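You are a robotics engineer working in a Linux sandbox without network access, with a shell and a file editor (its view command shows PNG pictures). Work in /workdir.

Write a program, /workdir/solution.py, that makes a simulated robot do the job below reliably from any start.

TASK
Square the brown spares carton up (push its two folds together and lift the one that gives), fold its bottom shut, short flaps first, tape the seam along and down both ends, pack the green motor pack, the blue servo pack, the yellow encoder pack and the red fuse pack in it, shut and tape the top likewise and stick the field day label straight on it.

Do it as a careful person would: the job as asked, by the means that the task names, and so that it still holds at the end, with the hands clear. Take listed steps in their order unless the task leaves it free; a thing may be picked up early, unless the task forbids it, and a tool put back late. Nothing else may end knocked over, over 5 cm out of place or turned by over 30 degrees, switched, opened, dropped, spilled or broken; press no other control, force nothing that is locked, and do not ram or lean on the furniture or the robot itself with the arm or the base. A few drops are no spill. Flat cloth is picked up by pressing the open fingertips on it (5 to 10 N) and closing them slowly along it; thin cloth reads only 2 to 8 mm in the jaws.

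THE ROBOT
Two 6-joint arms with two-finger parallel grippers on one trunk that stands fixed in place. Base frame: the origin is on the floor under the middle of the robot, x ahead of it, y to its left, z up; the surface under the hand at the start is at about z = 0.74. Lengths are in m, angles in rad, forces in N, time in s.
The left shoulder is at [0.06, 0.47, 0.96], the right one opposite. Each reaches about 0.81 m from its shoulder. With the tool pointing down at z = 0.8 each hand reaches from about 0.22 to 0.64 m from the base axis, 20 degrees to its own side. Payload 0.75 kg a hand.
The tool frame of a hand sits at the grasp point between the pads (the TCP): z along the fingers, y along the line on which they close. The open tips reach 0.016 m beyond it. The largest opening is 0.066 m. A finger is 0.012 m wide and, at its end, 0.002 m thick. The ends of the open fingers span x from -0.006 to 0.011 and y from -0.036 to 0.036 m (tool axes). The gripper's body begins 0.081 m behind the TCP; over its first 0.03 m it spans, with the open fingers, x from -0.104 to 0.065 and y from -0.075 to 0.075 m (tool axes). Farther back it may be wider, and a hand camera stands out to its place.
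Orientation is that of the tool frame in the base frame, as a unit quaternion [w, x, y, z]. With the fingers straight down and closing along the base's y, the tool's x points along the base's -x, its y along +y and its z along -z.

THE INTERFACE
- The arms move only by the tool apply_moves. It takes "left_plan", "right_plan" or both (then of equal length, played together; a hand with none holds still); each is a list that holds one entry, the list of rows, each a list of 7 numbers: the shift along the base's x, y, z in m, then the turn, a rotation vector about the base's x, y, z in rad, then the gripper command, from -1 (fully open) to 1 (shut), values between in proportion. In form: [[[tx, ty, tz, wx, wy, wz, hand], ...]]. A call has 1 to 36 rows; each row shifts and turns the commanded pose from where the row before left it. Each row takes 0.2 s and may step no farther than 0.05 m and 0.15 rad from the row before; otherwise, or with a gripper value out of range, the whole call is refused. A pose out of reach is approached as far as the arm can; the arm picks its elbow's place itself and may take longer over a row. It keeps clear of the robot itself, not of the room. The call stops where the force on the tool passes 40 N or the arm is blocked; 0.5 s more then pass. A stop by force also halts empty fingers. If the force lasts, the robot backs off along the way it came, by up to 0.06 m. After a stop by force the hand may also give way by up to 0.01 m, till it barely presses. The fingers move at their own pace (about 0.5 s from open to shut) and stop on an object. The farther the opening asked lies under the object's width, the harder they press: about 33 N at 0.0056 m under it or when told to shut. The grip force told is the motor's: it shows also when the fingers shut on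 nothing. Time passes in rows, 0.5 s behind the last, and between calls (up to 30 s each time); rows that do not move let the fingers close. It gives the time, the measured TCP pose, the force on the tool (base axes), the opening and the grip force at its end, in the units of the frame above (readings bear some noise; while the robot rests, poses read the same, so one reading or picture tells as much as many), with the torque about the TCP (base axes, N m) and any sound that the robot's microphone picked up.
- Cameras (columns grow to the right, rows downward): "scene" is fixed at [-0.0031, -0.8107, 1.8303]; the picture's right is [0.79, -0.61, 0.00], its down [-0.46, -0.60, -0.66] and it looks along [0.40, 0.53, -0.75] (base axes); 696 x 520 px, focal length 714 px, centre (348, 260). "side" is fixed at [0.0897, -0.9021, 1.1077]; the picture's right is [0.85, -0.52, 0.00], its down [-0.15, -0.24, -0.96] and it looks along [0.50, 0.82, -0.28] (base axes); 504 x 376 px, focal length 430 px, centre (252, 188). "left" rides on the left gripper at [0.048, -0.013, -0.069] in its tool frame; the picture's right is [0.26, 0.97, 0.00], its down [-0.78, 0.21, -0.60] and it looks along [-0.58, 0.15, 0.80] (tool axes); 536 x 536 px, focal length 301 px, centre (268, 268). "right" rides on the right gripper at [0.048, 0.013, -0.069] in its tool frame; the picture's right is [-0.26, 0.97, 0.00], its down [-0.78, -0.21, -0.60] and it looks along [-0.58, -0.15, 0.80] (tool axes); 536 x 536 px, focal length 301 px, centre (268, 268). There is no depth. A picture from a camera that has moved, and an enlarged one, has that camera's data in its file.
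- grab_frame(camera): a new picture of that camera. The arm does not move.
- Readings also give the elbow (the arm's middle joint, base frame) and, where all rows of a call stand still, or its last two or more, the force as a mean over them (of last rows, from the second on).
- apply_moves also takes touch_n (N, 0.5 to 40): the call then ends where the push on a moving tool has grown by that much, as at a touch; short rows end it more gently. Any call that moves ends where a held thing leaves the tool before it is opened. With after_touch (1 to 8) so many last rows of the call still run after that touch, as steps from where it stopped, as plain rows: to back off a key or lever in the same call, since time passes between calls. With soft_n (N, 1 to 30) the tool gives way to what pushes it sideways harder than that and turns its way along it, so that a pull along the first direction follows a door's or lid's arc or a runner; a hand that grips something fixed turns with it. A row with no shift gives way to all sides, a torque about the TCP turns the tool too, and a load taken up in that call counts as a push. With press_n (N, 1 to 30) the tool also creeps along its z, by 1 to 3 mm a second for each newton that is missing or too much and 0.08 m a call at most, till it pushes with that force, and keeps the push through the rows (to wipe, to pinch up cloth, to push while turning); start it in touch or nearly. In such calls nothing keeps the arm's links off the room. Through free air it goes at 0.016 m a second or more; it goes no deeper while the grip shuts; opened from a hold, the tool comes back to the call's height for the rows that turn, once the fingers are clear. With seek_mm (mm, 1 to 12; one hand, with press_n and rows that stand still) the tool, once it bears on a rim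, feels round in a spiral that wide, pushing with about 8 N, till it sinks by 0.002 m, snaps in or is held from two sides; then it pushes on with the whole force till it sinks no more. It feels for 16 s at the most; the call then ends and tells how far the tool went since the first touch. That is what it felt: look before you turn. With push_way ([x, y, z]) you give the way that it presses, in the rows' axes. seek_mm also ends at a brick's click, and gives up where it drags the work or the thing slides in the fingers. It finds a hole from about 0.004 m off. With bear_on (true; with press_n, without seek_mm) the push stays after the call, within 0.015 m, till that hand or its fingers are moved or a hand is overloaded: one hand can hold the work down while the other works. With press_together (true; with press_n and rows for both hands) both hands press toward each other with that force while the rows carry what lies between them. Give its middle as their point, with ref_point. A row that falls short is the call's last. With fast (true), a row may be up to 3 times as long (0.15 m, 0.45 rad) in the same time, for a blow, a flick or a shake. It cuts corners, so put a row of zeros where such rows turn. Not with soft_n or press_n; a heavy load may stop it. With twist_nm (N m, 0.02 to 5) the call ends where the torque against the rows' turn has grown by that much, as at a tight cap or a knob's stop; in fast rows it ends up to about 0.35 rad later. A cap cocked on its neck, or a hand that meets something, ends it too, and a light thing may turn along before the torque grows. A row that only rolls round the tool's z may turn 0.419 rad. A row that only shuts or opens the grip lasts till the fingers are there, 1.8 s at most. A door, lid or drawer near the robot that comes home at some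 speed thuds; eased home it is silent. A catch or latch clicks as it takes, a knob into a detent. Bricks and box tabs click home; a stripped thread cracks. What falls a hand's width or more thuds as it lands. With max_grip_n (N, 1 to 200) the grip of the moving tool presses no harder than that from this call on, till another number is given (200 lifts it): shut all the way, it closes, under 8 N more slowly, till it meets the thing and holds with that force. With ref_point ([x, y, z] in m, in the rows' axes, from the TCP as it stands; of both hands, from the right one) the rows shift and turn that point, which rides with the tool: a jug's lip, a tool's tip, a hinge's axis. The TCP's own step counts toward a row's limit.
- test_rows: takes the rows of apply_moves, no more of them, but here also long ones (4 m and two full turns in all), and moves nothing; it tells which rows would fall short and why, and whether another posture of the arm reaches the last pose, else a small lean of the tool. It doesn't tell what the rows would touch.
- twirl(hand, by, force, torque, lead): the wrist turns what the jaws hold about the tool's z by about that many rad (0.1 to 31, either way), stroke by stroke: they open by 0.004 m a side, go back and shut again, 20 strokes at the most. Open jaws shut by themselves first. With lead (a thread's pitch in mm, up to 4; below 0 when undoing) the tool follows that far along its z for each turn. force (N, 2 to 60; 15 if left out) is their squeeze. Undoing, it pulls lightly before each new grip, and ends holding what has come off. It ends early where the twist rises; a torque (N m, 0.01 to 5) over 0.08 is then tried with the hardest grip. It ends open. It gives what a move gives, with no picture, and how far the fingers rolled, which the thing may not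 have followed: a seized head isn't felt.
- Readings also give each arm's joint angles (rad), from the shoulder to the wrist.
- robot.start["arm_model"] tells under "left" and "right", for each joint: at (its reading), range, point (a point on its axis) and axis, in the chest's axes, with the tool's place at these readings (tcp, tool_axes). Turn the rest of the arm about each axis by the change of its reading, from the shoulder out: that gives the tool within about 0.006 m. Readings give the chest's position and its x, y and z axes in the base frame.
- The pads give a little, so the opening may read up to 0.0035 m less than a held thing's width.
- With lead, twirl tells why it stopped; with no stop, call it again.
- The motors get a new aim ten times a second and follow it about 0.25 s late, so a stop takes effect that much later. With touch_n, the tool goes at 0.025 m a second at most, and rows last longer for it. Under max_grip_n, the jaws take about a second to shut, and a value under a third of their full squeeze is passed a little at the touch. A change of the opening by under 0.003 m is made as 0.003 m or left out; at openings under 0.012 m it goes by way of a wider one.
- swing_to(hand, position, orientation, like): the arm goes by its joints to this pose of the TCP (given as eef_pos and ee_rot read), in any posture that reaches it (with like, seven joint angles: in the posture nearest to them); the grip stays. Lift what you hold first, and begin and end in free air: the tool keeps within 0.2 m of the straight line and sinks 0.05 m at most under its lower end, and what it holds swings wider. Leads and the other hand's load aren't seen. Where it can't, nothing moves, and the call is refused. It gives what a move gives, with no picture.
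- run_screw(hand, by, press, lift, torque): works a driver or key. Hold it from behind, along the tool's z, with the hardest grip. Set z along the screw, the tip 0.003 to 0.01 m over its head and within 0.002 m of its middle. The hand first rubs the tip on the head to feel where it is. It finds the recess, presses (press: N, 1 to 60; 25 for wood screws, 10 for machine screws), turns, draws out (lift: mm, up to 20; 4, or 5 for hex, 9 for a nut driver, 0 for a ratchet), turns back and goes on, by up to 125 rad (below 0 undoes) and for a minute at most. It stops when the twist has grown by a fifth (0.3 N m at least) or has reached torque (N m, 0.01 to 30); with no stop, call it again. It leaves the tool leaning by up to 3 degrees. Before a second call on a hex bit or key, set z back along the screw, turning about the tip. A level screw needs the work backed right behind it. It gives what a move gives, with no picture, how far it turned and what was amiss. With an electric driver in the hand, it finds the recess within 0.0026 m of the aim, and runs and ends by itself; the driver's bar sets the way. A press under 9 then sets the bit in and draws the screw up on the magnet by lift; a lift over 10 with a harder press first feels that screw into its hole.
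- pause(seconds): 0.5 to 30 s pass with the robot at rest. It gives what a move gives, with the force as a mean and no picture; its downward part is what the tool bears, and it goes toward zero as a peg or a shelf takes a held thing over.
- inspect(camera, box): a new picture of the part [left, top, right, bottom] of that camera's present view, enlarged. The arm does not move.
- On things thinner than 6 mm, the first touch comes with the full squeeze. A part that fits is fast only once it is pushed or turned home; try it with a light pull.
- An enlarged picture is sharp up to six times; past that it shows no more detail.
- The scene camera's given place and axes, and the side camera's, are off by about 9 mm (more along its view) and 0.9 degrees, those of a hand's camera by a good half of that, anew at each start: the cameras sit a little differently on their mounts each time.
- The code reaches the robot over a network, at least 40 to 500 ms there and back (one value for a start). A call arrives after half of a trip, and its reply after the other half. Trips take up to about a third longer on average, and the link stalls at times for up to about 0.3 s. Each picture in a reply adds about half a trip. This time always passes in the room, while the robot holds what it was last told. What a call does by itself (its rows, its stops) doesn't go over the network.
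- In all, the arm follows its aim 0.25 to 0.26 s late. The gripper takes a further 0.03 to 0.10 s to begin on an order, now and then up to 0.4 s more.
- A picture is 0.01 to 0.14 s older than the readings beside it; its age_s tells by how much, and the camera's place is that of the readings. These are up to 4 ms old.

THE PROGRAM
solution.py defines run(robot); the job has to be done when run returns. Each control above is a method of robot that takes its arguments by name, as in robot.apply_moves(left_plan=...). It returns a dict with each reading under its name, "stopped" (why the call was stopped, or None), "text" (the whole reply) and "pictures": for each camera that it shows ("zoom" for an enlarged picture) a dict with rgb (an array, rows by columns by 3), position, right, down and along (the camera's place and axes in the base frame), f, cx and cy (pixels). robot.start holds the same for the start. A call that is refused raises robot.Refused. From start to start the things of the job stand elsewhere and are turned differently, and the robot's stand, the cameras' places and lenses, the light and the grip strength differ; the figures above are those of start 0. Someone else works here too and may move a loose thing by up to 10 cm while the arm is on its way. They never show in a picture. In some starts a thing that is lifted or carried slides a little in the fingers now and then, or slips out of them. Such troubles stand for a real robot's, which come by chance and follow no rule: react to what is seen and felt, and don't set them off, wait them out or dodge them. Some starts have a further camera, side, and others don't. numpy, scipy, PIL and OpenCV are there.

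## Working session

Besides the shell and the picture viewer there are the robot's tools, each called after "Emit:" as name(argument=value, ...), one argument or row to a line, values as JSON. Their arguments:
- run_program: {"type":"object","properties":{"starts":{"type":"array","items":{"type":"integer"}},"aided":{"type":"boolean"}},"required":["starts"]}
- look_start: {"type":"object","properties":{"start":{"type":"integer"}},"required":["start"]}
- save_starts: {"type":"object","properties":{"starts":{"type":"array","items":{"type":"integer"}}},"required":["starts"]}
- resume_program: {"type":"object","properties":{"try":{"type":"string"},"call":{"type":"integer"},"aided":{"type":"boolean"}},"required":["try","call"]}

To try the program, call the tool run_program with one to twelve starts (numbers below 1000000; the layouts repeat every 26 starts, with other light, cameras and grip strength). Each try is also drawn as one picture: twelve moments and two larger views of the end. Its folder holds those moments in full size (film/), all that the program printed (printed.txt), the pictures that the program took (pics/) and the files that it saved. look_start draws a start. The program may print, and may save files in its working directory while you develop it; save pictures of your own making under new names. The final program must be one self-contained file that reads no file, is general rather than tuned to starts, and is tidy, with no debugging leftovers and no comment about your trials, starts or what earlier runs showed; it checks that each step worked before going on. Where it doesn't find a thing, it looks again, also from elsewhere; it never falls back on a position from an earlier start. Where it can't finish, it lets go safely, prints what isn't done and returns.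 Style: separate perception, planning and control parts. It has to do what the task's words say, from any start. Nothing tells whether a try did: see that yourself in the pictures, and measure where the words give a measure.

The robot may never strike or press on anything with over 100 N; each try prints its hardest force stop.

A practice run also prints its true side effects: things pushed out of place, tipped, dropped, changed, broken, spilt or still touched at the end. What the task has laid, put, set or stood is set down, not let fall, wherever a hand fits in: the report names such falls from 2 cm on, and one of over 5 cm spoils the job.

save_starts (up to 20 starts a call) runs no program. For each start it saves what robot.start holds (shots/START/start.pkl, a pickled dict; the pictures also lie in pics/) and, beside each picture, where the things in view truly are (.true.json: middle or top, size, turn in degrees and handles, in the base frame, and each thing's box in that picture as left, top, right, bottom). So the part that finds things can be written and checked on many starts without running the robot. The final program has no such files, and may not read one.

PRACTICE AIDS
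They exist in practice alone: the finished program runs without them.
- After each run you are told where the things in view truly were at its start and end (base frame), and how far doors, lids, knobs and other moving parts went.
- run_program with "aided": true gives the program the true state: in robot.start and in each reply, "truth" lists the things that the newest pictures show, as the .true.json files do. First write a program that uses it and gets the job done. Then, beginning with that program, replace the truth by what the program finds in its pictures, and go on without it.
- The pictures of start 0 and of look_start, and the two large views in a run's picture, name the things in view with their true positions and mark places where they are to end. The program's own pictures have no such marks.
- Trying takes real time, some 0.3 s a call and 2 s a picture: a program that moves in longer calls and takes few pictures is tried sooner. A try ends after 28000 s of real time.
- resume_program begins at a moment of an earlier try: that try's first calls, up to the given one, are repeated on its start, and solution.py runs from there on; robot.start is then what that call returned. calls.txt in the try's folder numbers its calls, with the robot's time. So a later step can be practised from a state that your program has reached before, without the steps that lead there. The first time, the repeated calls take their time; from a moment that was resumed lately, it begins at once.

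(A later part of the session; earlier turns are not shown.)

```bash
cd /workdir; cat src/e_moves.py; cat t50.py; cat cds.py
```

```text
# ======================================================================
# Planning: the paths on which the hands work on the things. Angles given as plain numbers are in degrees.
# ======================================================================

MAX_GAP = 0.066
TIP = vec(0.0025, 0, 0.016)  # the point between the fingertips, in the tool frame
CAMERA, CAMERA_AIM = vec(0.048, 0, -0.069), 31  # where a hand's camera sits, and how far off the tool's z it sees best


def tip_at(R, point):
    return Pose(point - R @ TIP, R)


def lean(toward, tilt):
    """The tool's axes when it leans back from upright toward a direction; the jaws close across that direction."""
    way, c, s = heading(bearing(toward)), math.cos(rad(tilt)), math.sin(rad(tilt))
    return axes_zx(-s * way - c * Z, c * way - s * Z)


def watching(target, toward, distance, slant):
    """The pose from which a hand's camera looks at a target, standing off toward a direction."""
    eye = target - distance * lean(toward, slant)[:, 2]
    R = lean(toward, slant - CAMERA_AIM)
    return Pose(eye - R @ CAMERA, R)


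# For the left hand (the right one mirrors it): its place, the point of the table that it points at, and its roll.
SURVEY = (((0.36, 0.34, 1.08), (0.38, 0.33), 0), ((0.25, 0.35, 1.05), (0.45, 0.3), -30),
          ((0.3, 0.2, 1.15), (0.58, 0), 0), ((0.36, 0.14, 1.12), (0.42, -0.12), 0),
          ((0.4, 0.18, 1.1), (0.4, 0.14), 0), ((0.5, 0.22, 0.98), (0.56, 0.08), 0),
          ((0.5, 0.32, 1.0), (0.42, 0.12), -70), ((0.42, 0.12, 0.95), (0.44, 0.05), -110),
          ((0.34, 0.13, 0.97), (0.5, 0.16), -60), ((0.28, 0.28, 0.96), (0.44, 0.15), 70),
          ((0.44, 0.15, 1.0), (0.38, 0.1), 100), ((0.46, 0.4, 1.04), (0.45, 0.2), 120),
          ((0.36, 0.55, 1.08), (0.44, 0.58), 20), ((0.45, 0.58, 1.06), (0.45, 0.6), -60))


def surveying(side, shoulder):
    """Poses from which a hand's camera sees the table from many sides; the two hands keep out of each other's way."""
    poses, mirror = [], vec(1, SIGN[side], 1)
    for place, target, roll in SURVEY[::SIGN[side]]:
        way = mirror * (vec(*target, TABLE) - place)
        poses.append(Pose(mirror * place, turn(way, SIGN[side] * rad(roll))
                          @ axes_zx(way, (shoulder - mirror * place) * (1, 1, 0))))
    return poses


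def dragging(start, goal, spot, shoulder, tilt, force=6):
    """Fingertips pressed on a spot of the flat carton take it from one place to another."""
    frames = [start.middle.toward(goal.middle, k) for k in np.linspace(0, 1, 5)]
    toward = frames[2].inv()(shoulder) - spot
    poses = [frame * tip_at(lean(toward, tilt), spot + Z * 0.009) for frame in frames]
    pulls = [0.5 * force * unit(b.p - a.p + 1e-6) for a, b in zip(poses, poses[1:])]
    return ([poses[0].shifted(Z * 0.09), poses[0].shifted(Z * 0.012), poses[0].pushing(-Z * force)]
            + [pose.pushing(pull - Z * force) for pose, pull in zip(poses[1:], pulls)]
            + [poses[-1].shifted(Z * 0.012), poses[-1].shifted(Z * 0.09)])


def at_fold(frame, side, x, z, tilt=40, inward=0.0, down=0.0):
    """Shut fingers that point at one of the lying carton's two outer folds."""
    way = SIGN[side] * frame.R[:, 0]
    R = axes_zy(way * math.tan(rad(tilt)) - Z, -frame.R[:, 0])
    return tip_at(R, frame((x, 0, z))).pushing(inward * way - down * Z)


def at_rising_fold(frame, angle, inward=0.0, down=0.0, outside=0.0, above=0.0):
    x, z = vec(LONG / 2 + outside, 0.002 + above) + SHORT * heading(rad(angle))[:2]
    return at_fold(frame, "right", x, z, 40 - 0.3 * min(angle, 60), inward, down)


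FOLD_PUSH = {2: 18, 8: 18, 15: 17, 30: 12, 50: 7, 70: 4, 90: 3}  # the force with which the fold is pushed at each angle
OVERBEND = (100, 112, 125, 134)
STOP_AT_FOLD = -LONG / 2 - 0.006  # where the left fingers stand, for the carton to be pushed against
BESIDE_FOLDS = {"left": -LONG / 2 - 0.022, "right": LONG / 2 + SHORT + 0.022}


def squaring(frame):
    """The outline of both hands' moves in squaring the carton up."""
    paths = {side: [at_fold(frame, side, x, z) for z in (0.1, 0.004)] for side, x in BESIDE_FOLDS.items()}
    paths["left"] += [at_fold(frame, "left", STOP_AT_FOLD, 0.004)] + leaving_fold(frame)
    paths["right"] += [at_rising_fold(frame, angle) for angle in (2, 30, 60, 90) + OVERBEND]
    return paths


def leaving_fold(frame):
    return [at_fold(frame, "left", -0.13, 0.035), at_fold(frame, "left", -0.26, 0.14)]


def clamp_axis(carton):
    """The line on which both hands hold the carton between them: the y axis of this frame."""
    if isinstance(carton, Sleeve):
        return carton.middle * flat_pose(0, 0, carton.rise[2] / 2 + BOARD, math.pi / 2)
    return carton.frame.shifted(Z * (0.095 if carton.inverted else 0.084))


def fork(side, axis, roll, out=0.0, force=0.0, tilt=13):
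    """Parted fingertips on one end of the carton; the y axis of the frame runs from hand to hand."""
    way = SIGN[side] * axis.R[:, 1]
    R = turn(axis.R[:, 1], rad(roll)) @ lean(way, 90 - tilt * math.cos(rad(roll)))
    return tip_at(R, axis.p + way * (END + out)).pushing(-force * way)


def carrying(side, start, goal, first, roll, tilt, over, force):
    """One hand's part in moving the carton between both hands, rolling it over on the way or else sliding it."""
    def pose(axis, done, out=0.0, push=0.0, up=0.0):
        return fork(side, axis.shifted(Z * up), first + done * roll, out, push, tilt)

    ends = [Pose((*end.p[:2], TABLE + 0.16), end.R) if roll else end for end in (start, goal)]
    return ([pose(start, 0, 0.04, up=over), pose(start, 0, 0.022, up=0.01), pose(start, 0, 0.003), pose(start, 0, 0, force)]
            + [pose(ends[0].toward(ends[1], k), k, 0, force) for k in np.linspace(0, 1, 9)]
            + [pose(goal, 1, 0, force, -0.002), pose(goal, 1, 0.022, up=0.01), pose(goal, 1, 0.04, up=over)])


def on_flap(carton, way, angle, radius, off, shift=0.0):
    """A point by the flap that hinges toward a direction: so far from the hinge and off its outer face; and its normal."""
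    short = abs(way @ carton.frame.R[:, 1]) > 0.5
    hinge = carton.frame((0, shift, carton.hinge - INSET * short)) + way * ((END if short else SIDE) - BOARD / 2)
    c, s = math.cos(rad(angle)), math.sin(rad(angle))
    normal = c * way + s * Z
    return hinge + radius * (c * Z - s * way) + off * normal, normal


# The paths on the flaps have two poses on the way in and three on the way out. The hand leans by so much more than usual.


def folding_short(carton, side, more):
    """Bends a short flap far into the carton, so that it stays down. The hand rights itself to clear the hinge.

    The light carton follows fingertips that slide on it. So they keep to one spot near the flap's edge till it is level,
    and then take a new one nearer the hinge.
    """
    way = SIGN[side] * carton.frame.R[:, 1]

    def pose(angle, radius, force=0.0):
        point, normal = on_flap(carton, way, angle, radius, 0.005)
        return tip_at(lean(way, np.interp(angle, (100, 150), (31, 15)) + more), point).pushing(-force * normal)

    start = pose(min(math.degrees(carton.flaps[SIDES.index(side)]), 0) - 20, 0.06)
    return ([start.shifted(Z * 0.08), start]
            + [pose(angle, 0.06, min(angle / 4, 4)) for angle in np.linspace(0, 90, 7)]
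            + [pose(65, 0.06), pose(45, 0.06), pose(45, 0.036)]
            + [pose(angle, 0.036, 7) for angle in np.linspace(66, 156, 7)]
            + [pose(100, 0.036), pose(55, 0.036), pose(55, 0.036).shifted(Z * 0.09)])


def folding_long(carton, side, more):
    """Folds a long flap down: the left hand the far one, the right hand the near one.

    The leaning fingers cross, so that they meet the flaps' edges right opposite each other and don't turn the carton.
    """
    way = SIGN[side] * carton.frame.R[:, 0]
    R = lean(SIGN[side] * carton.frame.R[:, 1], 45 + 10 * SIGN[side] + more)
    first, depth = min(math.degrees(carton.flaps[2 + SIDES.index(side)]), 0) - 8, 0.017 - 0.002 * SIGN[side]

    def pose(angle, force=0.0):
        edge, _ = on_flap(carton, way, angle, FLAP, 0, 0.05 - SIGN[side] * CROSS)
        c, s = math.cos(rad(max(angle, 0))), math.sin(rad(max(angle, 0)))
        return tip_at(R, edge + (0.019 * s + 0.01 * c) * way + (0.006 * s - depth * c) * Z).pushing(
            -force * (c * way + s * Z))

    start = pose(first).shifted(way * 0.014)
    return ([start.shifted(Z * 0.07), start]
            + [pose(angle, np.interp(angle, (first, 45), (1, 5))) for angle in np.linspace(first, 90, 10)]
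            + [pose(70), pose(30), pose(30).shifted(Z * 0.06)])


CROSS = 0.018


def spread_angle(carton):
    """How far the long flaps are bent outward: for a hand to fit between them, and at the top to reach into the carton."""
    return 28 if carton.inverted else 85


def spreading(carton, side, more):
    """Bends a long flap outward. The hand keeps high till it is past the short flap."""
    way, widest = SIGN[side] * carton.frame.R[:, 0], spread_angle(carton)

    def pose(angle, force=0.0):
        point, normal = on_flap(carton, way, -angle, np.interp(angle, (0, 35, 70), (0.056, 0.061, 0.056)), -0.004,
                                0.068 - SIGN[side] * 0.02)
        tilt = np.interp(angle, (20, 70), (39, 49)) if side == "left" else 25
        return tip_at(lean(SIGN[side] * carton.frame.R[:, 1], tilt + more), point).pushing(force * normal)

    start, end = pose(-max(math.degrees(carton.flaps[2 + SIDES.index(side)]), 0)).shifted(-way * 0.015), pose(widest / 2 - 15)
    return ([start.shifted(Z * 0.07), start]
            + [pose(angle, np.interp(angle, (0, 25), (1.5, 5))) for angle in np.linspace(0, widest, 6)]
            + [pose(0.7 * widest), end, end.shifted(Z * 0.08)])


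def holding_flaps(carton):
    """The open left fingers press both long flaps flat."""
    pose = carton.frame * tip_at(lean(heading(rad(75)), 55), vec(0, 0.04, carton.top + 0.005))
    return [pose.shifted(Z * 0.12), pose.shifted(Z * 0.05), pose.pushing(-Z * 12)]


def holding_aside(carton):
    """The shut left fingers keep the far flap down, beside the tape's way."""
    pose = carton.frame * tip_at(lean(heading(rad(52)), 62), vec(0.05, 0.05, carton.top + 0.005))
    return [pose.shifted(Z * 0.035), pose.shifted(Z * 0.003), pose.pushing(-Z * 9)]


def gun_grip(tilt=31):
    """The right hand's pose in the gun's frame."""
    return Pose((-0.037, -0.018, -0.008), lean(-X, tilt))


def sagged(grip, times=1.0):
    """The grip once the lifted gun has sagged in the jaws."""
    return grip.toward(Pose((0.005, -0.002, 0.001), turn(Y, rad(6))).inv() * grip, times)


def fetching(pose):
    """The way down to the lying gun."""
    return [pose.shifted(Z * 0.17), pose.shifted(Z * 0.055), pose]


def hoisting(gun, place, sign, tilts, shoulder):
    """A fallen gun is lifted by the end of its handle till it hangs, stood on its roller, and laid down at a place.

    It pivots in the jaws; one that stood on edge is rolled over at the end. Three poses lead to the grip, and two away.
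    """
    def pose(point, across, tilt):
        return Pose(point, turn(across, rad(tilt)) @ axes_zy(-Z, sign * across))

    def over_place(x, z):
        return pose(place((x, tail[1], z)), place.R[:, 1], np.interp(z, (0.05, 0.25), tilts[1:]))

    tail, length = vec(-0.135, -0.018, 0), 0.284
    taken = pose(np.maximum(gun.frame(tail), (-9, -9, TABLE + 0.021)), gun.frame.R[:, 1 if gun.up else 2], tilts[0])
    out = (taken.p - shoulder) * (1, 1, 0)
    arc = [over_place(0.02 - length * math.sin(angle), length * math.cos(angle) - GUN_LEVEL)
           for angle in np.radians((-6, 8, 22, 40, 60))] + [over_place(tail[0], 0 if gun.up else 0.01)]
    laid = arc[-1].turned(turn(place.R[:, 0], 0 if gun.up else rad(45)))
    drawn = descent(laid, 0.035)[0]
    return ([taken.shifted(Z * 0.15), taken.shifted(Z * 0.04), taken,
             taken.shifted(Z * 0.34 - unit(out) * max(norm(out) - 0.45, 0)), arc[0].shifted(Z * 0.085)]
            + arc + [laid, drawn, drawn.shifted(Z * 0.1)])


# The roller's way over the carton: its place along the seam and over the top, the gun's slope, and the forces with
# which it presses along the seam and down. The hand rests between these runs.
NEAR, FAR = -END - ROLLER_RADIUS, END + ROLLER_RADIUS
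TAPE_RUNS = {
    "come": ((NEAR - 0.03, 0.04, 62, 0, 0), (NEAR - 0.018, -0.053, 70, 0, 0)),
    "meet near end": ((NEAR, -0.053, 70, 5, 0),),
    "climb": ((NEAR, -0.015, 68, 5, 0), (NEAR, 0, 66, 3, -2), (NEAR + 0.004, 0.02, 63, 0, -2), (0.015 - END, 0.02, 60, 1, 0),
              (0.018 - END, ROLLER_RADIUS, 60, 0, 8), (-0.05, ROLLER_RADIUS, 60, 0, 8)),
    "run": ((0.04, ROLLER_RADIUS, 45, 0, 8), (0.098, ROLLER_RADIUS, 30, 0, 8)),
    "round": ((0.108, ROLLER_RADIUS, 25, 0, 4), (END + 0.003, 0.011, 25, 0, 1), (FAR + 0.007, 0.004, 25, 0, 0),
              (FAR + 0.007, -0.008, 25, 0, 0)),
    "meet far end": ((FAR, -0.008, 25, -4, 0),),
    "cut": ((FAR, -0.025, 26, -4, 0), (FAR, -0.05, 36, -4, 0), (FAR, -0.056, 55, -3, 0), (FAR + 0.01, -0.065, 55, 0, 0),
            (FAR + 0.025, -0.05, 55, 0, 0)),
    "leave": ((FAR + 0.028, 0.03, 55, 0, 0), (0.05, 0.07, 60, 0, 0), (-0.15, 0.06, 60, 0, 0))}


def taping(carton, grip, runs=TAPE_RUNS):
    """The right hand's path for these runs of a taping."""
    seam = carton.frame.R[:, 1]

    def pose(place, height, slope, forward, down):
        roller, (c, s, _) = carton.frame((0, place, carton.top + height)), heading(rad(slope))
        R = axes_zx(-carton.frame.R[:, 0], -c * seam - s * Z)
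        return (Pose(roller - R @ GUN_ROLLER, R) * grip).pushing(forward * seam - down * Z, roller)

    return [pose(*point) for run in runs for point in TAPE_RUNS[run]]


def pack_grip(size, tilt=8):
    """The hand's pose in a pack's frame: the jaws close along its y, and the hand leans toward its x."""
    return tip_at(lean(X, tilt), Z * (size[2] / 2 - 0.016))


# The packs go in two stacks in the middle of the carton, where the short flaps pass them. For each: how far its middle
# is from the seam, and how far it may be off along the seam.
LAYOUT = {"green": (0.029, 0.005), "blue": (0.031, 0.014), "yellow": (0.033, 0.01), "red": (0.036, 0.014)}


def stowed(carton, name, sizes):
    """A pack's frame as the hand lets go of it in the carton, and the block of the room that it then has to lie in.

    It goes on the lower stack. On the floor it lies along the seam and goes in tilted, for the hand to clear the wall;
    on top it lies across.
    """
    levels = {1: FLOOR, -1: FLOOR}
    for other in itertools.takewhile(name.__ne__, PACKS):
        levels[min(levels, key=levels.get)] += sizes[other][2]
    half, size, (across, play) = min(levels, key=levels.get), sizes[name], LAYOUT[name]
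    on_top = levels[half] > FLOOR
    lying = carton.frame * flat_pose(half * across, 0, levels[half] + size[2] / 2, rad(180 if on_top else -90))
    tilt = 0.0 if on_top else rad(10)
    return (lying.turned(turn(carton.frame.R[:, 1], -half * tilt)).shifted(Z * tilt * size[1] / 2),
            Block(lying, size + 2 * (vec(0.011, play, 0.006) if on_top else vec(play, 0.011, 0.006))))


def descent(pose, height=0.09):
    """The way down to a pose along the tool's own axis."""
    return [pose.shifted(-pose.R[:, 2] * height), pose.shifted(-pose.R[:, 2] * 0.03), pose]


def label_grip(pitch, flip, skew=0):
    """The hand's pose in the label's frame as it pinches the free end."""
    R = turn(Z, rad(skew)) @ axes_zx(vec(1, 0, -math.tan(rad(pitch))), flip * Y)
    return tip_at(R, vec(0.018 - LABEL[0] / 2, 0, -0.003))


def label_place(carton, side):
    """Where a hand lays the label: on the near flap, with the free end toward itself."""
    return carton.frame * flat_pose(-0.032, 0, carton.top, -SIGN[side] * math.pi / 2)


def peeling(label, flip, skew):
    """Three poses to the label's free end, and three away with it."""
    pose = label * label_grip(20, flip, skew)
    back = -unit(pose.R[:, 2] * (1, 1, 0))
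    return ([pose.shifted(0.05 * back + 0.1 * Z), pose.shifted(0.04 * back), pose]
            + [pose.shifted(label.R @ vec(-x, 0, z)) for x, z in ((0.03, 0.015), (0.08, 0.06), (0.08, 0.14))])


def laying(place, flip, skew):
    """Four poses lower the hanging label so that its far end lands first; in three more the fingers draw off it."""
    R = label_grip(35, flip, skew).R

    def pose(height, back=0.0):
        return place * tip_at(R, vec(LABEL[0] / 2 - math.sqrt(0.075 ** 2 - min(height, 0.05) ** 2) - back, 0, height))

    return [pose(0.1), pose(0.055), pose(0.03), pose(0.004), pose(0.006, 0.02), pose(0.015, 0.05), pose(0.08, 0.09)]


def dabbing(place, x, tilt):
    """Parted fingertips press the label on, leaning toward its far end."""
    pose = place * tip_at(lean(X, tilt), X * x)
    return [pose.shifted(Z * 0.015), pose.pushing(-Z * 8), pose.shifted(Z * 0.015)]
import sys
src=open('cds.py').read().split("if __name__")[0]; exec(src)
P=dict(blur=1.0,cap=0.06,base=0.35,prior=0.03,side=1.0,sil=20.0,play=2)
for a in sys.argv[1:]:
    k,v=a.split('='); P[k]=float(v)
@functools.lru_cache(8)
def slopes(s):
    L=cv2.GaussianBlur(np.log(s.light+0.05),(0,0),P['blur']*0.7)
    gx,gy=cv2.Sobel(L,-1,1,0,scale=1/8),cv2.Sobel(L,-1,0,1,scale=1/8)
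    return np.dstack([gx,gy])
def hides(block,eye,points):
    o,d=block.pose.inv()(eye),(points-eye)@block.pose.R+1e-12
    a,b=(-block.size/2-o)/d,(block.size/2-o)/d
    near,far=np.minimum(a,b).max(-1),np.maximum(a,b).min(-1)
    return (near<far)&(near<0.985)&(far>0)
def flap_scores(S,c,k,angles):
    blocks=c.blocks(); body=blocks[0]; body=Block(body.pose.shifted(-Z*0.01),body.size)
    others=[body]+[b for i,b in enumerate(blocks[1:]) if i!=k]
    loc=np.array([(0,y,0.5) for y in np.linspace(-0.45,0.45,14)]+[(0,y,z) for y in (-0.5,0.5) for z in np.linspace(-0.1,0.45,5)])
    dirs=np.array([(0,1,0)]*14+[(0,0,1)]*10,float); w=np.r_[np.ones(14),np.full(10,P['side'])]
    pts=[];tan=[]
    for a in angles:
        f=c.flaps.copy(); f[k]=a; b=Carton(c.frame,c.inverted,f).blocks()[1+k]
        pts.append(b.pose(loc*b.size)); tan.append(dirs@b.pose.R.T)
    pts=np.array(pts); tan=np.array(tan); tot=np.zeros(len(angles))
    for s in S:
        v=s.view; px=v.project(pts); t=v.project(pts+0.002*tan)-px; n=np.dstack([-t[...,1],t[...,0]]); n/=np.linalg.norm(n,axis=2,keepdims=True)
        vis=v.sample(pts,v.clear)>0
        for b in others: vis&=~hides(b,v.pose.p,pts)
        G=slopes(s); best=0
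        for o in np.arange(-P['play'],P['play']+0.1):
            g=cv2.remap(G,(px+o*n).astype(np.float32),None,cv2.INTER_LINEAR)
            best=np.maximum(best,np.abs((g*n).sum(2)))
        tot+=(vis*w*(np.minimum(best/P['cap'],1)-P['base'])).sum(1)/w.sum()
    return tot
def refine(S,c,g):
    angles=np.radians(np.arange(-102,91,2.))
    c=Carton(c.frame,c.inverted,c.flaps if P.get('fit') else g.flaps)
    for k in (2,3,0,1,2,3):
        sc=flap_scores(S,c,k,angles)-P['prior']*np.abs(angles-g.flaps[k])
        def cov(a):
            f=c.flaps.copy(); f[k]=a; return covered(S,Carton(c.frame,c.inverted,f).pieces(),lambda s:s.evidence('brown'))
        cv=np.array([cov(a) for a in angles[::4]]); cv=np.interp(angles,angles[::4],cv); sc=sc+P['sil']*(cv/cv.max()-1)
        f=c.flaps.copy(); f[k]=angles[sc.argmax()]; c=Carton(c.frame,c.inverted,f)
    return c
if __name__=='__main__':
    E=[];E0=[]
    for f,T,pos,yaw in dataset():
        if '095_start8' in f and int(f[-19:-16])>=250: continue
        S,g,r=load(f)
        if r is None or abs(pos[2]-(0.911 if g.inverted else 0.748))>0.01: continue
        t=np.minimum(truth_flaps(T,g.inverted),90); c=refine(S,r,g)
        e=np.degrees(c.flaps)-t; E.append(e); E0.append(np.degrees(r.flaps)-t)
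        if P.get('v') and np.nanmax(np.abs(e),initial=0)>12: print(f[5:-16],len(S),'guess',np.degrees(g.flaps).round(),'old',np.degrees(r.flaps).round(),'new',np.degrees(c.flaps).round(),'true',t)
    E=np.abs(E);E0=np.abs(E0)
    print(sys.argv[1:],len(E),'old',(E0>12).sum(0),'new',(E>12).sum(0),(E>25).sum(0),np.nanmedian(E,0).round(1))
exec(open('lib.py').read())
import re
def dataset(pats=('085','091','092','093','094','095')):
    D=[]
    for p in pats:
        for d in sorted(glob.glob('runs/%s_start*'%p)):
            if not os.path.exists(d+'/log.txt'): continue
            n=0
            for l in open(d+'/log.txt'):
                if l[0].isdigit(): n=int(l.split()[0])
                elif l.startswith('# find_carton') and 'TRUE in' in l:
                    f='%s/f_%03d_find_carton.pkl'%(d,n)
                    if not os.path.exists(f): continue
                    T={k:int(v) for k,v in re.findall(r' (\w\w)=(-?\d+)',l)}
                    pos=json.loads(re.search(r'TRUE in (\[.*?\])',l).group(1)); yaw=float(re.search(r'\] y(-?[\d.]+)',l).group(1))
                    D.append((f,T,pos,yaw))
    return D
def truth_flaps(T,inv):
    return np.array([T.get(k,np.nan) for k in (('lb','rb','bb','fb') if inv else ('lt','rt','ft','bt'))],float)
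def load(f):
    V,a,r=loads(open(f,'rb').read()); return [Sight(v,g) for v,g in V],a[0],r
if __name__=='__main__':
    D=dataset(); print(len(D))
    for f,T,pos,yaw in D:
        S,g,r=load(f)
        if r is None: print(f,None); continue
        t=np.minimum(truth_flaps(T,g.inverted),90); e=np.degrees(r.flaps)-t
        if np.nanmax(np.abs(e),initial=0)>12: print(f[5:-16],len(S),'guess',np.degrees(g.flaps).round(),'fit',np.degrees(r.flaps).round(),'true',t)
```

```bash
cd /workdir; sed -n 1,270p src/f_plan.py
```

```text
# ======================================================================
# Planning: room, reach and places. A margin of 1 is ample; under 0 a move can't be made.
# ======================================================================

SAFE_LEVEL = TABLE + 0.32
STAND = Block.spanning(Pose(), (-0.3, 0.17), (-0.7, 0.7), (0, 0.85))
GIVE = 0.004  # m by which a hand aims beyond its place for each newton that it exerts

# Balls (x, y, z, radius) that cover a shut finger and the rest of a hand, in the tool frame.
FINGER_BALLS = np.array([(0.002, 0.001, 0.012, 0.004), (0, 0.005, -0.005, 0.008), (0, 0.01, -0.028, 0.015),
                         (0, 0.014, -0.055, 0.022)])
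HAND_BALLS = np.array([(0, -0.055, -0.095, 0.022), (0, 0, -0.095, 0.03), (0, 0.055, -0.095, 0.022), (0, 0, -0.14, 0.04),
                       (0, 0, -0.2, 0.04), (0.05, 0, -0.08, 0.026), (-0.08, 0, -0.125, 0.03)])


def outline(*things):
    """Tiny balls all over things."""
    points = np.concatenate([block.surface() for thing in things for block in thing.blocks()])
    return np.column_stack([points, np.full(len(points), 0.001)])


def swept(balls, poses):
    return np.concatenate([np.column_stack([pose(balls[:, :3]), balls[:, 3]]) for pose in poses])


def apart(balls, others):
    distances = np.linalg.norm(balls[:, None, :3] - others[None, :, :3], axis=2)
    return float((distances - balls[:, 3:] - others[:, 3]).min())


def distance_from(block, balls):
    """How far a block is from the nearest of the balls."""
    return float((block.distance(balls[:, :3]) - balls[:, 3]).min())


def choose(options, margins, purpose):
    """Of (cost, option) pairs, the option whose least margin is best for its cost."""
    best, choice = -math.inf, None
    for cost, option in sorted(options, key=lambda pair: pair[0]):
        least = 1.0
        if least - cost <= best:
            break
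        for margin in margins(option):
            least = min(least, margin)
            if least <= max(0.0, best + cost):
                break
        else:
            best, choice = least - cost, option
    if choice is None:
        raise Trouble("there is no room or no reach to " + purpose)
    return choice


def places(xs, ys, yaws):
    """Frames on the table, on a grid given by (first, last, step) three times; the turn is in degrees."""
    ranges = [np.arange(first, last + step / 2, step) for first, last, step in (xs, ys, yaws)]
    return [flat_pose(x, y, TABLE, rad(yaw)) for x, y, yaw in itertools.product(*ranges)]


def effort(a, b):
    """The cost of moving a thing between two frames."""
    return norm((b.p - a.p)[:2]) + 0.2 * abs(wrap(b.yaw - a.yaw))


Move = collections.namedtuple("Move", "paths gap")  # each hand's waypoints, and the jaws' gap


class Grasp(collections.namedtuple("Grasp", "side block grip gap")):
    """A hand's move onto a pack; the grip is its pose in the frame of the pack's block."""

    @property
    def paths(self):
        return {self.side: descent(self.block.pose * self.grip)}


class GunGrasp(collections.namedtuple("GunGrasp", "frame grip")):
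    """The right hand's move onto the lying gun, whose frame this is."""

    side, gap = "right", 0.052

    @property
    def paths(self):
        return {"right": fetching(self.frame * self.grip)}


class Labelling(collections.namedtuple("Labelling", "side label flip skew tilt")):
    """A hand's move onto the label, with its grip and the lean of the other hand as it presses the label on."""

    gap = 0.03

    @property
    def paths(self):
        return {self.side: peeling(self.label, self.flip, self.skew)}


class World:
    """What is known to stand where."""

    def __init__(self, edge, things, clutter_points):
        self.edge, self.things, self.clutter = edge, things, cKDTree(clutter_points)
        self.lifted = None  # the name of a thing that a hand has taken from its place
        self.packed = {}  # the blocks of the packs that are done with, in the carton's frame

    def but(self, name, thing):
        """The world as it would be with a thing elsewhere."""
        other = copy.copy(self)
        other.things = {**self.things, name: thing}
        return other

    def clearance(self, balls, without=()):
        points = balls[:, :3]
        distance = self.clutter.query(points, distance_upper_bound=0.12)[0] - 0.004
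        blocks = [block for name, thing in self.things.items() if name not in (*without, self.lifted)
                  for block in thing.blocks()]
        for block in blocks + [STAND]:
            distance = np.minimum(distance, block.distance(points))
        return float((distance - balls[:, 3]).min())

    def room_inside(self, balls):
        """The margin for reaching into the open carton. The fingers may brush its walls."""
        carton = self.things["carton"]
        body, *flaps = carton.blocks()
        shaft = Block(body.pose, body.size + (0.016, 0.016, 1))
        low = balls[balls[:, 2] < TABLE + carton.hinge]
        packs = [Block(carton.frame * block.pose, block.size) for block in self.packed.values()]
        return min([float(np.min(-shaft.distance(low[:, :3]) - low[:, 3], initial=1))]
                   + [distance_from(block, balls) + 0.012 for block in flaps]
                   + [distance_from(block, balls) + 0.009 for block in packs]) / 0.015

    def room(self, balls, without=()):
        over_table = 1.0 if "table" in without else (balls[:, 2] - balls[:, 3] - TABLE).min() / 0.005
        return min(over_table, (self.clearance(balls, without) - 0.003) / 0.022)


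class Planner:
    def __init__(self, models, world):
        self.models, self.world = models, world

    def with_carton(self, carton):
        return Planner(self.models, self.world.but("carton", carton))

    def balls(self, side, poses, gap, held=None):
        """Balls that cover a hand, what it holds (balls in the tool frame) and its forearm, at all these poses."""
        model, finger = self.models[side], FINGER_BALLS + (0, gap / 2, 0, 0)
        hand = np.concatenate([finger, finger * (1, -1, 1, 1), HAND_BALLS] + ([] if held is None else [held]))
        wrists = np.array([pose.p - model.hand * pose.R[:, 2] for pose in poses])
        elbows = model.elbows(wrists)
        forearm = np.concatenate([wrists + k * (elbows - wrists) for k in (0.2, 0.4, 0.6, 0.8, 1.0)])
        return np.concatenate([swept(hand, poses), np.column_stack([forearm, np.full(len(forearm), 0.035)])])

    def margins(self, move, without=(), held=None):
        for side, path in move.paths.items():
            yield self.models[side].rate(path)[0]
        for side, path in move.paths.items():
            yield self.world.room(self.balls(side, along(path), move.gap, held), without)
            aims = [pose.shifted(GIVE * pose.load[:3]) for pose in path]
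            yield distance_from(STAND, self.balls(side, aims, move.gap)) / 0.025

    def route(self, side, here, goal, gap, held, others, heavy):
        """Joint angles to pass through on a clear way to a goal; others are the balls of the other arm."""
        model = self.models[side]

        def lowered(k):
            """The posture a part of the way along in which what the hand holds is no higher than it has to be."""
            q = np.add(here, k * np.subtract(goal, here))
            q[4] = math.copysign(max(abs(q[4]), BENT), q[4])
            point = model.chain(here)[0].toward(model.chain(goal)[0], k).p
            for point[2] in np.arange(TABLE + 0.07, SAFE_LEVEL + 0.1, 0.02):
                for _ in range(3):
                    for solution in model.solve(Pose(point, model.chain(q)[0].R))[:1]:
                        q[:3] = solution[:3]
                if clearance(tuple(q), tuple(q)) > 0.04:
                    break
            return tuple(q)

        def retreats(q):
            """Postures higher up and nearer the shoulder, each as a list of one stop; and the empty list."""
            pose = model.chain(q)[0]
            rise, inward = max(SAFE_LEVEL - pose.p[2], 0), unit((model.shoulder - pose.p) * (1, 1, 0))
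            tracks = [model.follow(along([pose, pose.shifted(up * Z + back * inward)]), q)
                      for up, back in ((rise / 2, 0.02), (rise, 0.04), (rise + 0.08, 0.08), (rise, 0.18))]
            return [[]] + [[tuple(track[-1])] for track in tracks
                           if track is not None and model.room(track) > 0.05 and (track[:, 4] * q[4]).min() > 0]

        @functools.cache
        def clearance(a, b):
            track = np.concatenate([np.linspace(c, d, 2 + int(np.abs(d - c).max() / 0.08))
                                    for c, d in itertools.pairwise(model.stops(a, b))])
            balls = self.balls(side, [model.chain(q)[0] for q in track], gap, held)
            return min(self.world.clearance(balls), apart(balls, others) - 0.01, (balls[:, 2] - balls[:, 3]).min() - TABLE)

        here, goal, home = tuple(here), tuple(goal), tuple(model.solve(self.home(side))[0])
        ends = min(clearance(here, here), clearance(goal, goal))
        floor, ample = min(0.0, ends - 0.006), min(0.03, ends - 0.002)
        ways = [[here] + up + aside + over + [goal] for up in retreats(here) for aside in ([], [home]) for over in retreats(goal)]
        options = [(0.02 * len(way) + 0.02 * np.abs(np.diff(way, axis=0)).max(1).sum(), way) for way in ways]
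        if heavy and np.abs(np.subtract(goal, here)).max() > 0.8:
            options.append((-0.5, [here, *map(lowered, np.linspace(0, 1, 7)[1:-1]), goal]))
        way = choose(options, lambda way: ((clearance(*leg) - floor) / (ample - floor) for leg in zip(way, way[1:])),
                     "move the %s hand" % side)
        return np.array(way[1:])

    def home(self, side):
        return Pose((0.33, SIGN[side] * 0.36, SAFE_LEVEL), lean(vec(-1, SIGN[side] * 0.4, 0), 10))

    def watch(self, side, target, distance, toward, slant):
        """A move to where a hand's camera sees a target well, from about this bearing, distance and slant."""
        options = [(0.01 * abs(steeper) + 0.004 * abs(aside) + 2 * more,
                    Move({side: [watching(target, heading(toward + rad(aside)), distance + more, slant - steeper)]}, MAX_GAP))
                   for steeper in (20, 10, 0, -10, -20) for aside in (-30, 0, 30) for more in (0, 0.06, 0.15)]

        def margins(move):
            yield from self.margins(move)
            yield (self.world.clearance(self.balls(side, move.paths[side], MAX_GAP)) - 0.02) / 0.03

        return choose(options, margins, "look with the %s hand" % side)

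    # ---- the flat carton

    def drag(self, start, goal):
        """The move that takes the flat carton to a goal: by the right hand alone where it needn't turn."""
        def paths(side, spots):
            shoulder = self.models[side].shoulder
            for spot in (vec(x, y, 0) for x, y in spots):
                ends = [start.middle(spot), goal.middle(spot)]
                reach = max(norm((end - shoulder)[:2]) for end in ends)
                if reach < 0.66 and min(end[0] for end in ends) > self.world.edge + 0.02:
                    path = dragging(start, goal, spot, shoulder, float(np.interp(reach, (0.57, 0.63), (5, 16))))
                    yield spot, functools.cache(lambda path=path: min(
                        self.margins(Move({side: path}, 0.03), ("carton", *PACKS)))), path

        if abs(wrap(goal.frame.yaw - start.frame.yaw)) < rad(4):
            options = [(norm(spot), ([margin], {"right": path}))
                       for spot, margin, path in paths("right", itertools.product((-0.06, 0, 0.06), repeat=2))]
        else:
            spots = list(itertools.product((-0.165, -0.11, 0, 0.11, 0.165), (-0.105, 0, 0.105)))
            options = [(3 * (0.4 - norm(a - b)), ([left_margin, right_margin], {"left": left, "right": right}))
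                       for (a, left_margin, left), (b, right_margin, right)
                       in itertools.product(paths("left", spots), paths("right", spots))
                       if norm(a - b) > 0.24 and min(l.p[1] - r.p[1] for l, r in zip(left, right)) > 0.1]
        return Move(choose(options, lambda option: (margin() for margin in option[0]), "drag the carton")[1], 0.03)

    def sliding_room(self, start, goal):
        balls = swept(outline(Sleeve.flat(0, 0, 0)) - (0, 0, TABLE, 0), along([start.middle, goal.middle], 0.02, 0.1))
        return self.world.room(balls, ("carton", "table", *PACKS))

    def squaring_margins(self, frame):
        yield (frame.p[0] - self.world.edge - 0.075) / 0.03
        yield from self.margins(Move(squaring(frame), 0), ("carton", "table", *PACKS))
        leaning = [Sleeve(frame * Pose(-0.01 * X), rad(angle)) for angle in (22, 45, 68, 90, 112, 135)]
        yield self.world.room(outline(Sleeve(frame), *leaning), ("carton", "table", *PACKS))

    def squaring_place(self, flat):
        options = [(1.5 * effort(flat.middle, place), Sleeve.flat(*place.p[:2], place.yaw))
                   for place in places((0.34, 0.5, 0.02), (-0.32, -0.14, 0.02), (-100, -60, 5))]
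        straight = [(cost - 0.1, Sleeve.flat(*option.middle.p[:2], flat.frame.yaw)) for cost, option in options
                    if abs(wrap(option.frame.yaw - flat.frame.yaw)) < rad(2.5)]
        return choose([(-0.3, flat)] + straight + options, lambda option: self.squaring_margins(option.frame),
                      "square the carton")

    def way(self, flat, goal):
        """The places through which the flat carton is dragged to a goal, turning it a part of the way at a time."""
        if goal is flat:
            return [flat]
        angle = wrap(goal.frame.yaw - flat.frame.yaw)
        turns = math.ceil((abs(angle) - rad(4)) / rad(35))
        spots = [tuple(place.p[:2]) for place in places((0.32, 0.5, 0.02), (-0.32, -0.12, 0.02), (0, 0, 1))]
        first, last = (0, *flat.middle.p[:2]), (turns, *goal.middle.p[:2])
```

```bash
cd /workdir; sed -n 270,520p src/f_plan.py
```

```text
        first, last = (0, *flat.middle.p[:2]), (turns, *goal.middle.p[:2])

        @functools.cache
        def at(stop):
            lying = Sleeve.flat(*stop[1:], flat.frame.yaw + angle * stop[0] / max(turns, 1))
            return lying, min(1.0, (stop[1] - self.world.edge - 0.07) / 0.03, self.sliding_room(lying, lying))

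        queue, reached = [(0.0, [first])], set()
        while queue:
            cost, stops = heapq.heappop(queue)
            stop = stops[-1]
            if stop in reached:
                continue
            if len(stops) > 1:
                (before, had), (lying, has) = at(stops[-2]), at(stop)
                if self.sliding_room(before, lying) < min(had, has, 0.3) - 0.1 or not self.can(self.drag, before, lying):
                    continue
            if stop == last:
                return [at(stop)[0] for stop in stops]
            reached.add(stop)
            onward = [(stop[0] + 1, *spot) for spot in spots + [last[1:]] if math.dist(spot, stop[1:]) < 0.07]
            for step in ([last] if stop[0] == turns else onward) + [(0, *spot) for spot in spots if stop == first]:
                if step == last or at(step)[1] > 0.1:
                    heapq.heappush(queue, (cost + 0.25 - 0.1 * at(step)[1] + math.dist(step[1:], stop[1:]), stops + [step]))
        raise Trouble("there is no room to turn the flat carton")

    @staticmethod
    def can(plan, *arguments):
        try:
            plan(*arguments)
        except Trouble:
            return False
        return True

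    # ---- the carton between both hands

    def carry(self, start, goal, rolls, without=()):
        """Both hands' move between two axes of the carton, with one of these rolls; and its margin."""
        def margins(paths):
            return self.margins(Move(paths, 0.045), ("carton", *without))

        def best(roll):
            styles = list(itertools.product((0, 20, -20, 40, -40), (13, 17), [0.17]) if roll else
                          itertools.product([0], (17, 35, 56), (0.17, 0.09)))
            force = 14 if self.world.packed else 8
            paths = {side: choose([(0.005 * abs(aside) - over + 0.17,
                                    carrying(side, start, goal, first + aside, roll, tilt, over, force))
                                   for first in (0, 180) for aside, tilt, over in styles],
                                  lambda path: margins({side: path}), "carry the carton") for side in SIDES}
            return Move(paths, 0.045), min(margins(paths))

        return choose([(0.0, best(roll)) for roll in rolls if self.can(best, roll)], lambda option: option[1:],
                      "carry the carton")

    def on_flaps(self, bending, carton):
        """Both hands' move on two flaps."""
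        return Move({side: choose([(0.03 * abs(more), bending(carton, side, more)) for more in (0, 2, 4, -7, -14)],
                                  lambda path: [2 * self.models[side].rate(path)[0]], "fold a flap") for side in SIDES},
                    0.04 if bending is folding_short else 0)

    def work_moves(self, carton):
        """All that the hands do at the standing carton: the moves, each with what is held in it."""
        yield Move({"left": holding_flaps(carton) + holding_aside(carton)}, MAX_GAP), None
        for grip in (gun_grip(), sagged(gun_grip(), 1.3)):
            yield Move({"right": taping(carton, grip)}, 0.02), swept(outline(Gun(Pose())), [grip.inv()])
        yield self.on_flaps(folding_short, carton), None
        yield self.on_flaps(spreading, carton), None
        yield self.on_flaps(folding_long, carton.folded(0, 0, *[-STAY * spread_angle(carton)] * 2)), None
        if not carton.inverted:
            for name, size in PACKS.items():
                yield Move({"right": descent(stowed(carton, name, PACKS)[0] * pack_grip(size), 0.2)}, MAX_GAP), None

    def work_margins(self, frame):
        cartons = [Carton(frame, inverted, (0, 0, 0, 0)) for inverted in (True, False)]
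        yield (cartons[1].pieces()[0][:, 0].min() - self.world.edge + 0.04) / 0.04
        yield self.world.room(outline(cartons[1].folded(0, 0, -90, -90)), ("carton", "table", *PACKS))
        try:
            for move, held in itertools.chain(*map(self.work_moves, cartons)):
                yield from self.margins(move, ("carton", "gun", *PACKS), held)
            yield self.carry(*map(clamp_axis, cartons), (180, -180), PACKS)[1] + 0.1
        except Trouble:
            yield -1.0

    def work_place(self):
        usual = flat_pose(0.42, -0.18, TABLE, rad(30))
        return choose([(effort(usual, place), place) for place in places((0.34, 0.48, 0.01), (-0.24, -0.12, 0.02),
                                                                        (10, 40, 5))],
                      self.work_margins, "work on the carton")

    def traffic(self, way, work):
        """Low balls that cover what the carton and the hands sweep through in the whole job."""
        lying = way[-1]
        upright = Carton(work, False, np.radians((0, 0, -90, -90)))
        moves = [(self.drag(a, b), None) for a, b in zip(way, way[1:])] + [(Move(squaring(lying.frame), 0), None)]
        moves += [*self.work_moves(Carton(work, True, (0, 0, 0, 0))), *self.work_moves(upright.folded(0, 0, 0, 0))]
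        for axis in [clamp_axis(upright)] + [clamp_axis(Sleeve(lying.frame * Pose(x * X), rad(90))) for x in (0, -0.04)]:
            moves.append((Move({side: [fork(side, axis, roll, 0.03) for roll in (0, 180)] for side in SIDES}, 0.045), None))
        balls = np.concatenate(
            [self.balls(side, along(path), move.gap, held) for move, held in moves for side, path in move.paths.items()]
            + [swept(outline(Sleeve.flat(0, 0, 0)) - (0, 0, TABLE, 0), along([flat.middle for flat in way], 0.02, 0.1)),
               outline(upright, *(Sleeve(lying.frame * Pose(x * X), rad(135)) for x in (0, -0.04)))])
        return balls[balls[:, 2] - balls[:, 3] < TABLE + 0.07]

    # ---- the packs

    @staticmethod
    def grasps(side, block, stowing=False, straight=False):
        """A hand's ways to take a pack, with their costs. The jaws set the pack square to themselves."""
        slants = [(0, 0)] + [(9, 0), (-9, 0), (17, 0), (-17, 0), (0, 14), (0, -14)] * (not straight)
        for tilt, (sideways, askew), spun, play in itertools.product(
                (8, 0, 16) + (24, 32, 40) * (not stowing), slants, map(block.spun, range(4)), (0.026, 0.018, 0.011)):
            width, grip = spun.size[1] + 0.006 * bool(askew), pack_grip(spun.size, tilt)
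            if width < 0.056 and not (stowing and spun.size[1] > spun.size[0]):
                gripped = spun.pose * Pose().turned(turn(Z, rad(askew)) @ turn(X, rad(sideways)), grip(TIP))
                yield (0.012 * abs(tilt - 8) + 0.03 * abs(sideways) + 0.02 * abs(askew)
                       + 20 * (0.026 - play + width - min(block.size[:2])),
                       Grasp(side, Block(gripped, spun.size), grip, min(width + play, MAX_GAP)))

    def grasp(self, name, side, block, stowing=False):
        """The best grasp of a pack: on the table, or in the carton to put it right."""
        carton = self.world.things["carton"]
        inside = isinstance(carton, Carton) and carton.holds(block)

        def margins(grasp):
            yield from self.margins(grasp, (name,) + ("carton",) * inside)
            if inside:
                yield self.world.room_inside(self.balls(side, along(grasp.paths[side]), grasp.gap))

        return choose(self.grasps(side, block, stowing, stowing and not inside), margins, "take the %s pack" % name)

    def first_to_move(self, names):
        """Which of these packs is best moved first, and by which hand. The right one has to hand it over."""
        options = [(cost + 0.25 * (side == "right") - 0.1 * grasp.block.pose.p[1], (name, grasp)) for name in names
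                   for side in SIDES for cost, grasp in self.grasps(side, self.world.things[name])]
        name, grasp = choose(options, lambda option: self.margins(option[1], option[:1]), "take a pack out of the way")
        return name, grasp.side

    def spot(self, name, grasp, suits, costs):
        """Where a grasped pack is best put down: a free place that suits."""
        shoulder = self.models[grasp.side].shoulder

        def margins(block):
            yield (block.corners()[:, 0].min() - self.world.edge) / 0.02
            yield (self.world.clearance(outline(block), (name,)) - 0.01) / 0.035
            yield from suits(block)
            yield from self.margins(grasp._replace(block=block), (name,))

        return choose([(costs(place.p) + 0.002 * abs(aside),
                        standing_on(TABLE, grasp.block.size, *place.p[:2], bearing(shoulder - place.p) + rad(aside)))
                       for place in places((0.28, 0.58, 0.02), (-0.12, 0.46, 0.02), (0, 0, 1))
                       for aside in (0, 45, -45, 90, -90)], margins, "put the %s pack down" % name)

    def handing_over(self, name, grasp):
        """Where a grasped pack is put down for the other hand to take it."""
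        taker = OTHER[grasp.side]

        def suits(block):
            yield (0.64 - norm((block.pose.p - self.models[taker].shoulder)[:2])) / 0.04
            yield max(min(self.margins(Grasp(taker, spun, pack_grip(spun.size), MAX_GAP), (name,)))
                      for spun in map(block.spun, range(4)) if spun.size[1] <= spun.size[0])

        return self.spot(name, grasp, suits, lambda point: norm(point[:2] - (0.36, 0.02)))

    def in_the_way(self, name, traffic, work):
        """Whether a pack lies in the traffic, or will be out of reach once the carton stands at its work place."""
        block, later = self.world.things[name], self.with_carton(Carton(work, False, np.radians((0, 0, -60, -60))))
        return distance_from(block, traffic) < 0.01 or not (self.can(later.grasp, name, "left", block)
                                                            or self.can(later.grasp, name, "right", block, True))

    def parking(self, name, grasp, traffic):
        """Where the left hand puts a grasped pack to have it out of the traffic."""
        return self.spot(name, grasp, lambda spot: [(distance_from(spot, traffic) - 0.018) / 0.02],
                         lambda point: 1.5 * norm((point - grasp.block.pose.p)[:2]))

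    # ---- the gun

    def gun_grasp(self, carton):
        """A grasp of the gun with which the carton can be taped. The jaws set right a gun that lies a little askew."""
        frame = self.world.things["gun"].frame

        def margins(grasp):
            yield from self.margins(grasp, ("gun",))
            for times in (0, 1.3):
                yield self.models["right"].rate(taping(carton, sagged(grasp.grip, times)))[0]

        return choose([(0.01 * (31 - tilt) + 0.025 * abs(askew),
                        GunGrasp(frame.turned(turn(Z, rad(askew)), frame(gun_grip().p)), gun_grip(tilt)))
                       for tilt in (31, 27, 23, 19) for askew in (0, 7, -7)], margins, "take the tape gun")

    def gun_return(self, frame, grip):
        """The move that lays the gun down where it was, or nearly so."""
        return choose([(0.03 * abs(askew), GunGrasp(frame.turned(turn(Z, rad(askew))), grip)) for askew in (0, 8, -8, 16, -16)],
                      lambda move: self.margins(move, ("gun", "table")), "lay the tape gun down")

    def gun_hoisting(self, home):
        """The move that takes a fallen gun back to where it was, or near there; and that place."""
        gun = self.world.things["gun"]

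        def margins(option):
            move, place = option
            yield self.world.room(outline(Gun(place)), ("gun", "table")) + 0.5
            yield from self.margins(move, ("gun", "table"))
            hanging = np.array([(*pose.p - Z * 0.2, 0.06) for pose in along(move.paths["right"][3:5])])
            yield self.world.room(hanging, ("gun",))

        styles = list(itertools.product((1, -1), itertools.product((0, 20, -20), (5, -20), (-15, -40))))
        return choose([(0.005 * np.abs(tilts).sum() + 4 * effort(home, place),
                        (Move({"right": hoisting(gun, place, sign, tilts, self.models["right"].shoulder)}, 0.052), place))
                       for place in (home.shifted(vec(x, y, 0)) for x in (0, -0.05) for y in (0, 0.04, -0.04, 0.08))
                       for sign, tilts in styles], margins, "put the fallen tape gun back")

    # ---- the label

    def labelling(self):
        """The best way to take the label and stick it on, and its margin."""
        carton, label = self.world.things["carton"], self.world.things["feeder"].frame

        def margins(way):
            place = label_place(carton, way.side)
            dabs = dabbing(place, 0.031, way.tilt) + dabbing(place, -0.033, way.tilt)
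            yield from self.margins(way, ("feeder",))
            yield from self.margins(Move({way.side: laying(place, way.flip, way.skew)}, 0.01), ("carton",))
            yield from self.margins(Move({OTHER[way.side]: dabs}, 0.03), ("carton",))

        way = choose([(0.02 * abs(skew) + 0.005 * (tilt - 25), Labelling(side, label, flip, skew, tilt))
                      for side in SIDES for flip in (1, -1) for skew in (0, 15, -15, 30, -30) for tilt in (25, 40, 55)],
                     margins, "take the label and stick it on")
        return way, min(margins(way)) - 0.02 * abs(way.skew)

    def labelling_place(self):
        """Where the shut carton has to stand for the label to be taken and stuck on."""
        carton = self.world.things["carton"]

        def margins(moved):
            if moved is not carton:
                yield (moved.pieces()[0][:, 0].min() - self.world.edge + 0.01) / 0.03
                frames = along([carton.frame, moved.frame])
                yield self.world.room(outline(*map(carton.moved, frames)), ("carton", "table")) + 0.2
            planner = self.with_carton(moved)
            yield planner.labelling()[1] if self.can(planner.labelling) else -1.0
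            if moved is not carton:
                move = clamp_axis(carton), clamp_axis(moved), (0,)
                yield self.carry(*move)[1] if self.can(self.carry, *move) else -1.0

        return choose([(-0.5, carton)] + [(effort(carton.frame, place), carton.moved(place)) for place in
                                          places((0.33, 0.45, 0.03), (-0.34, 0.18, 0.04), (-15, 45, 15))],
                      margins, "take the label and stick it on")
```

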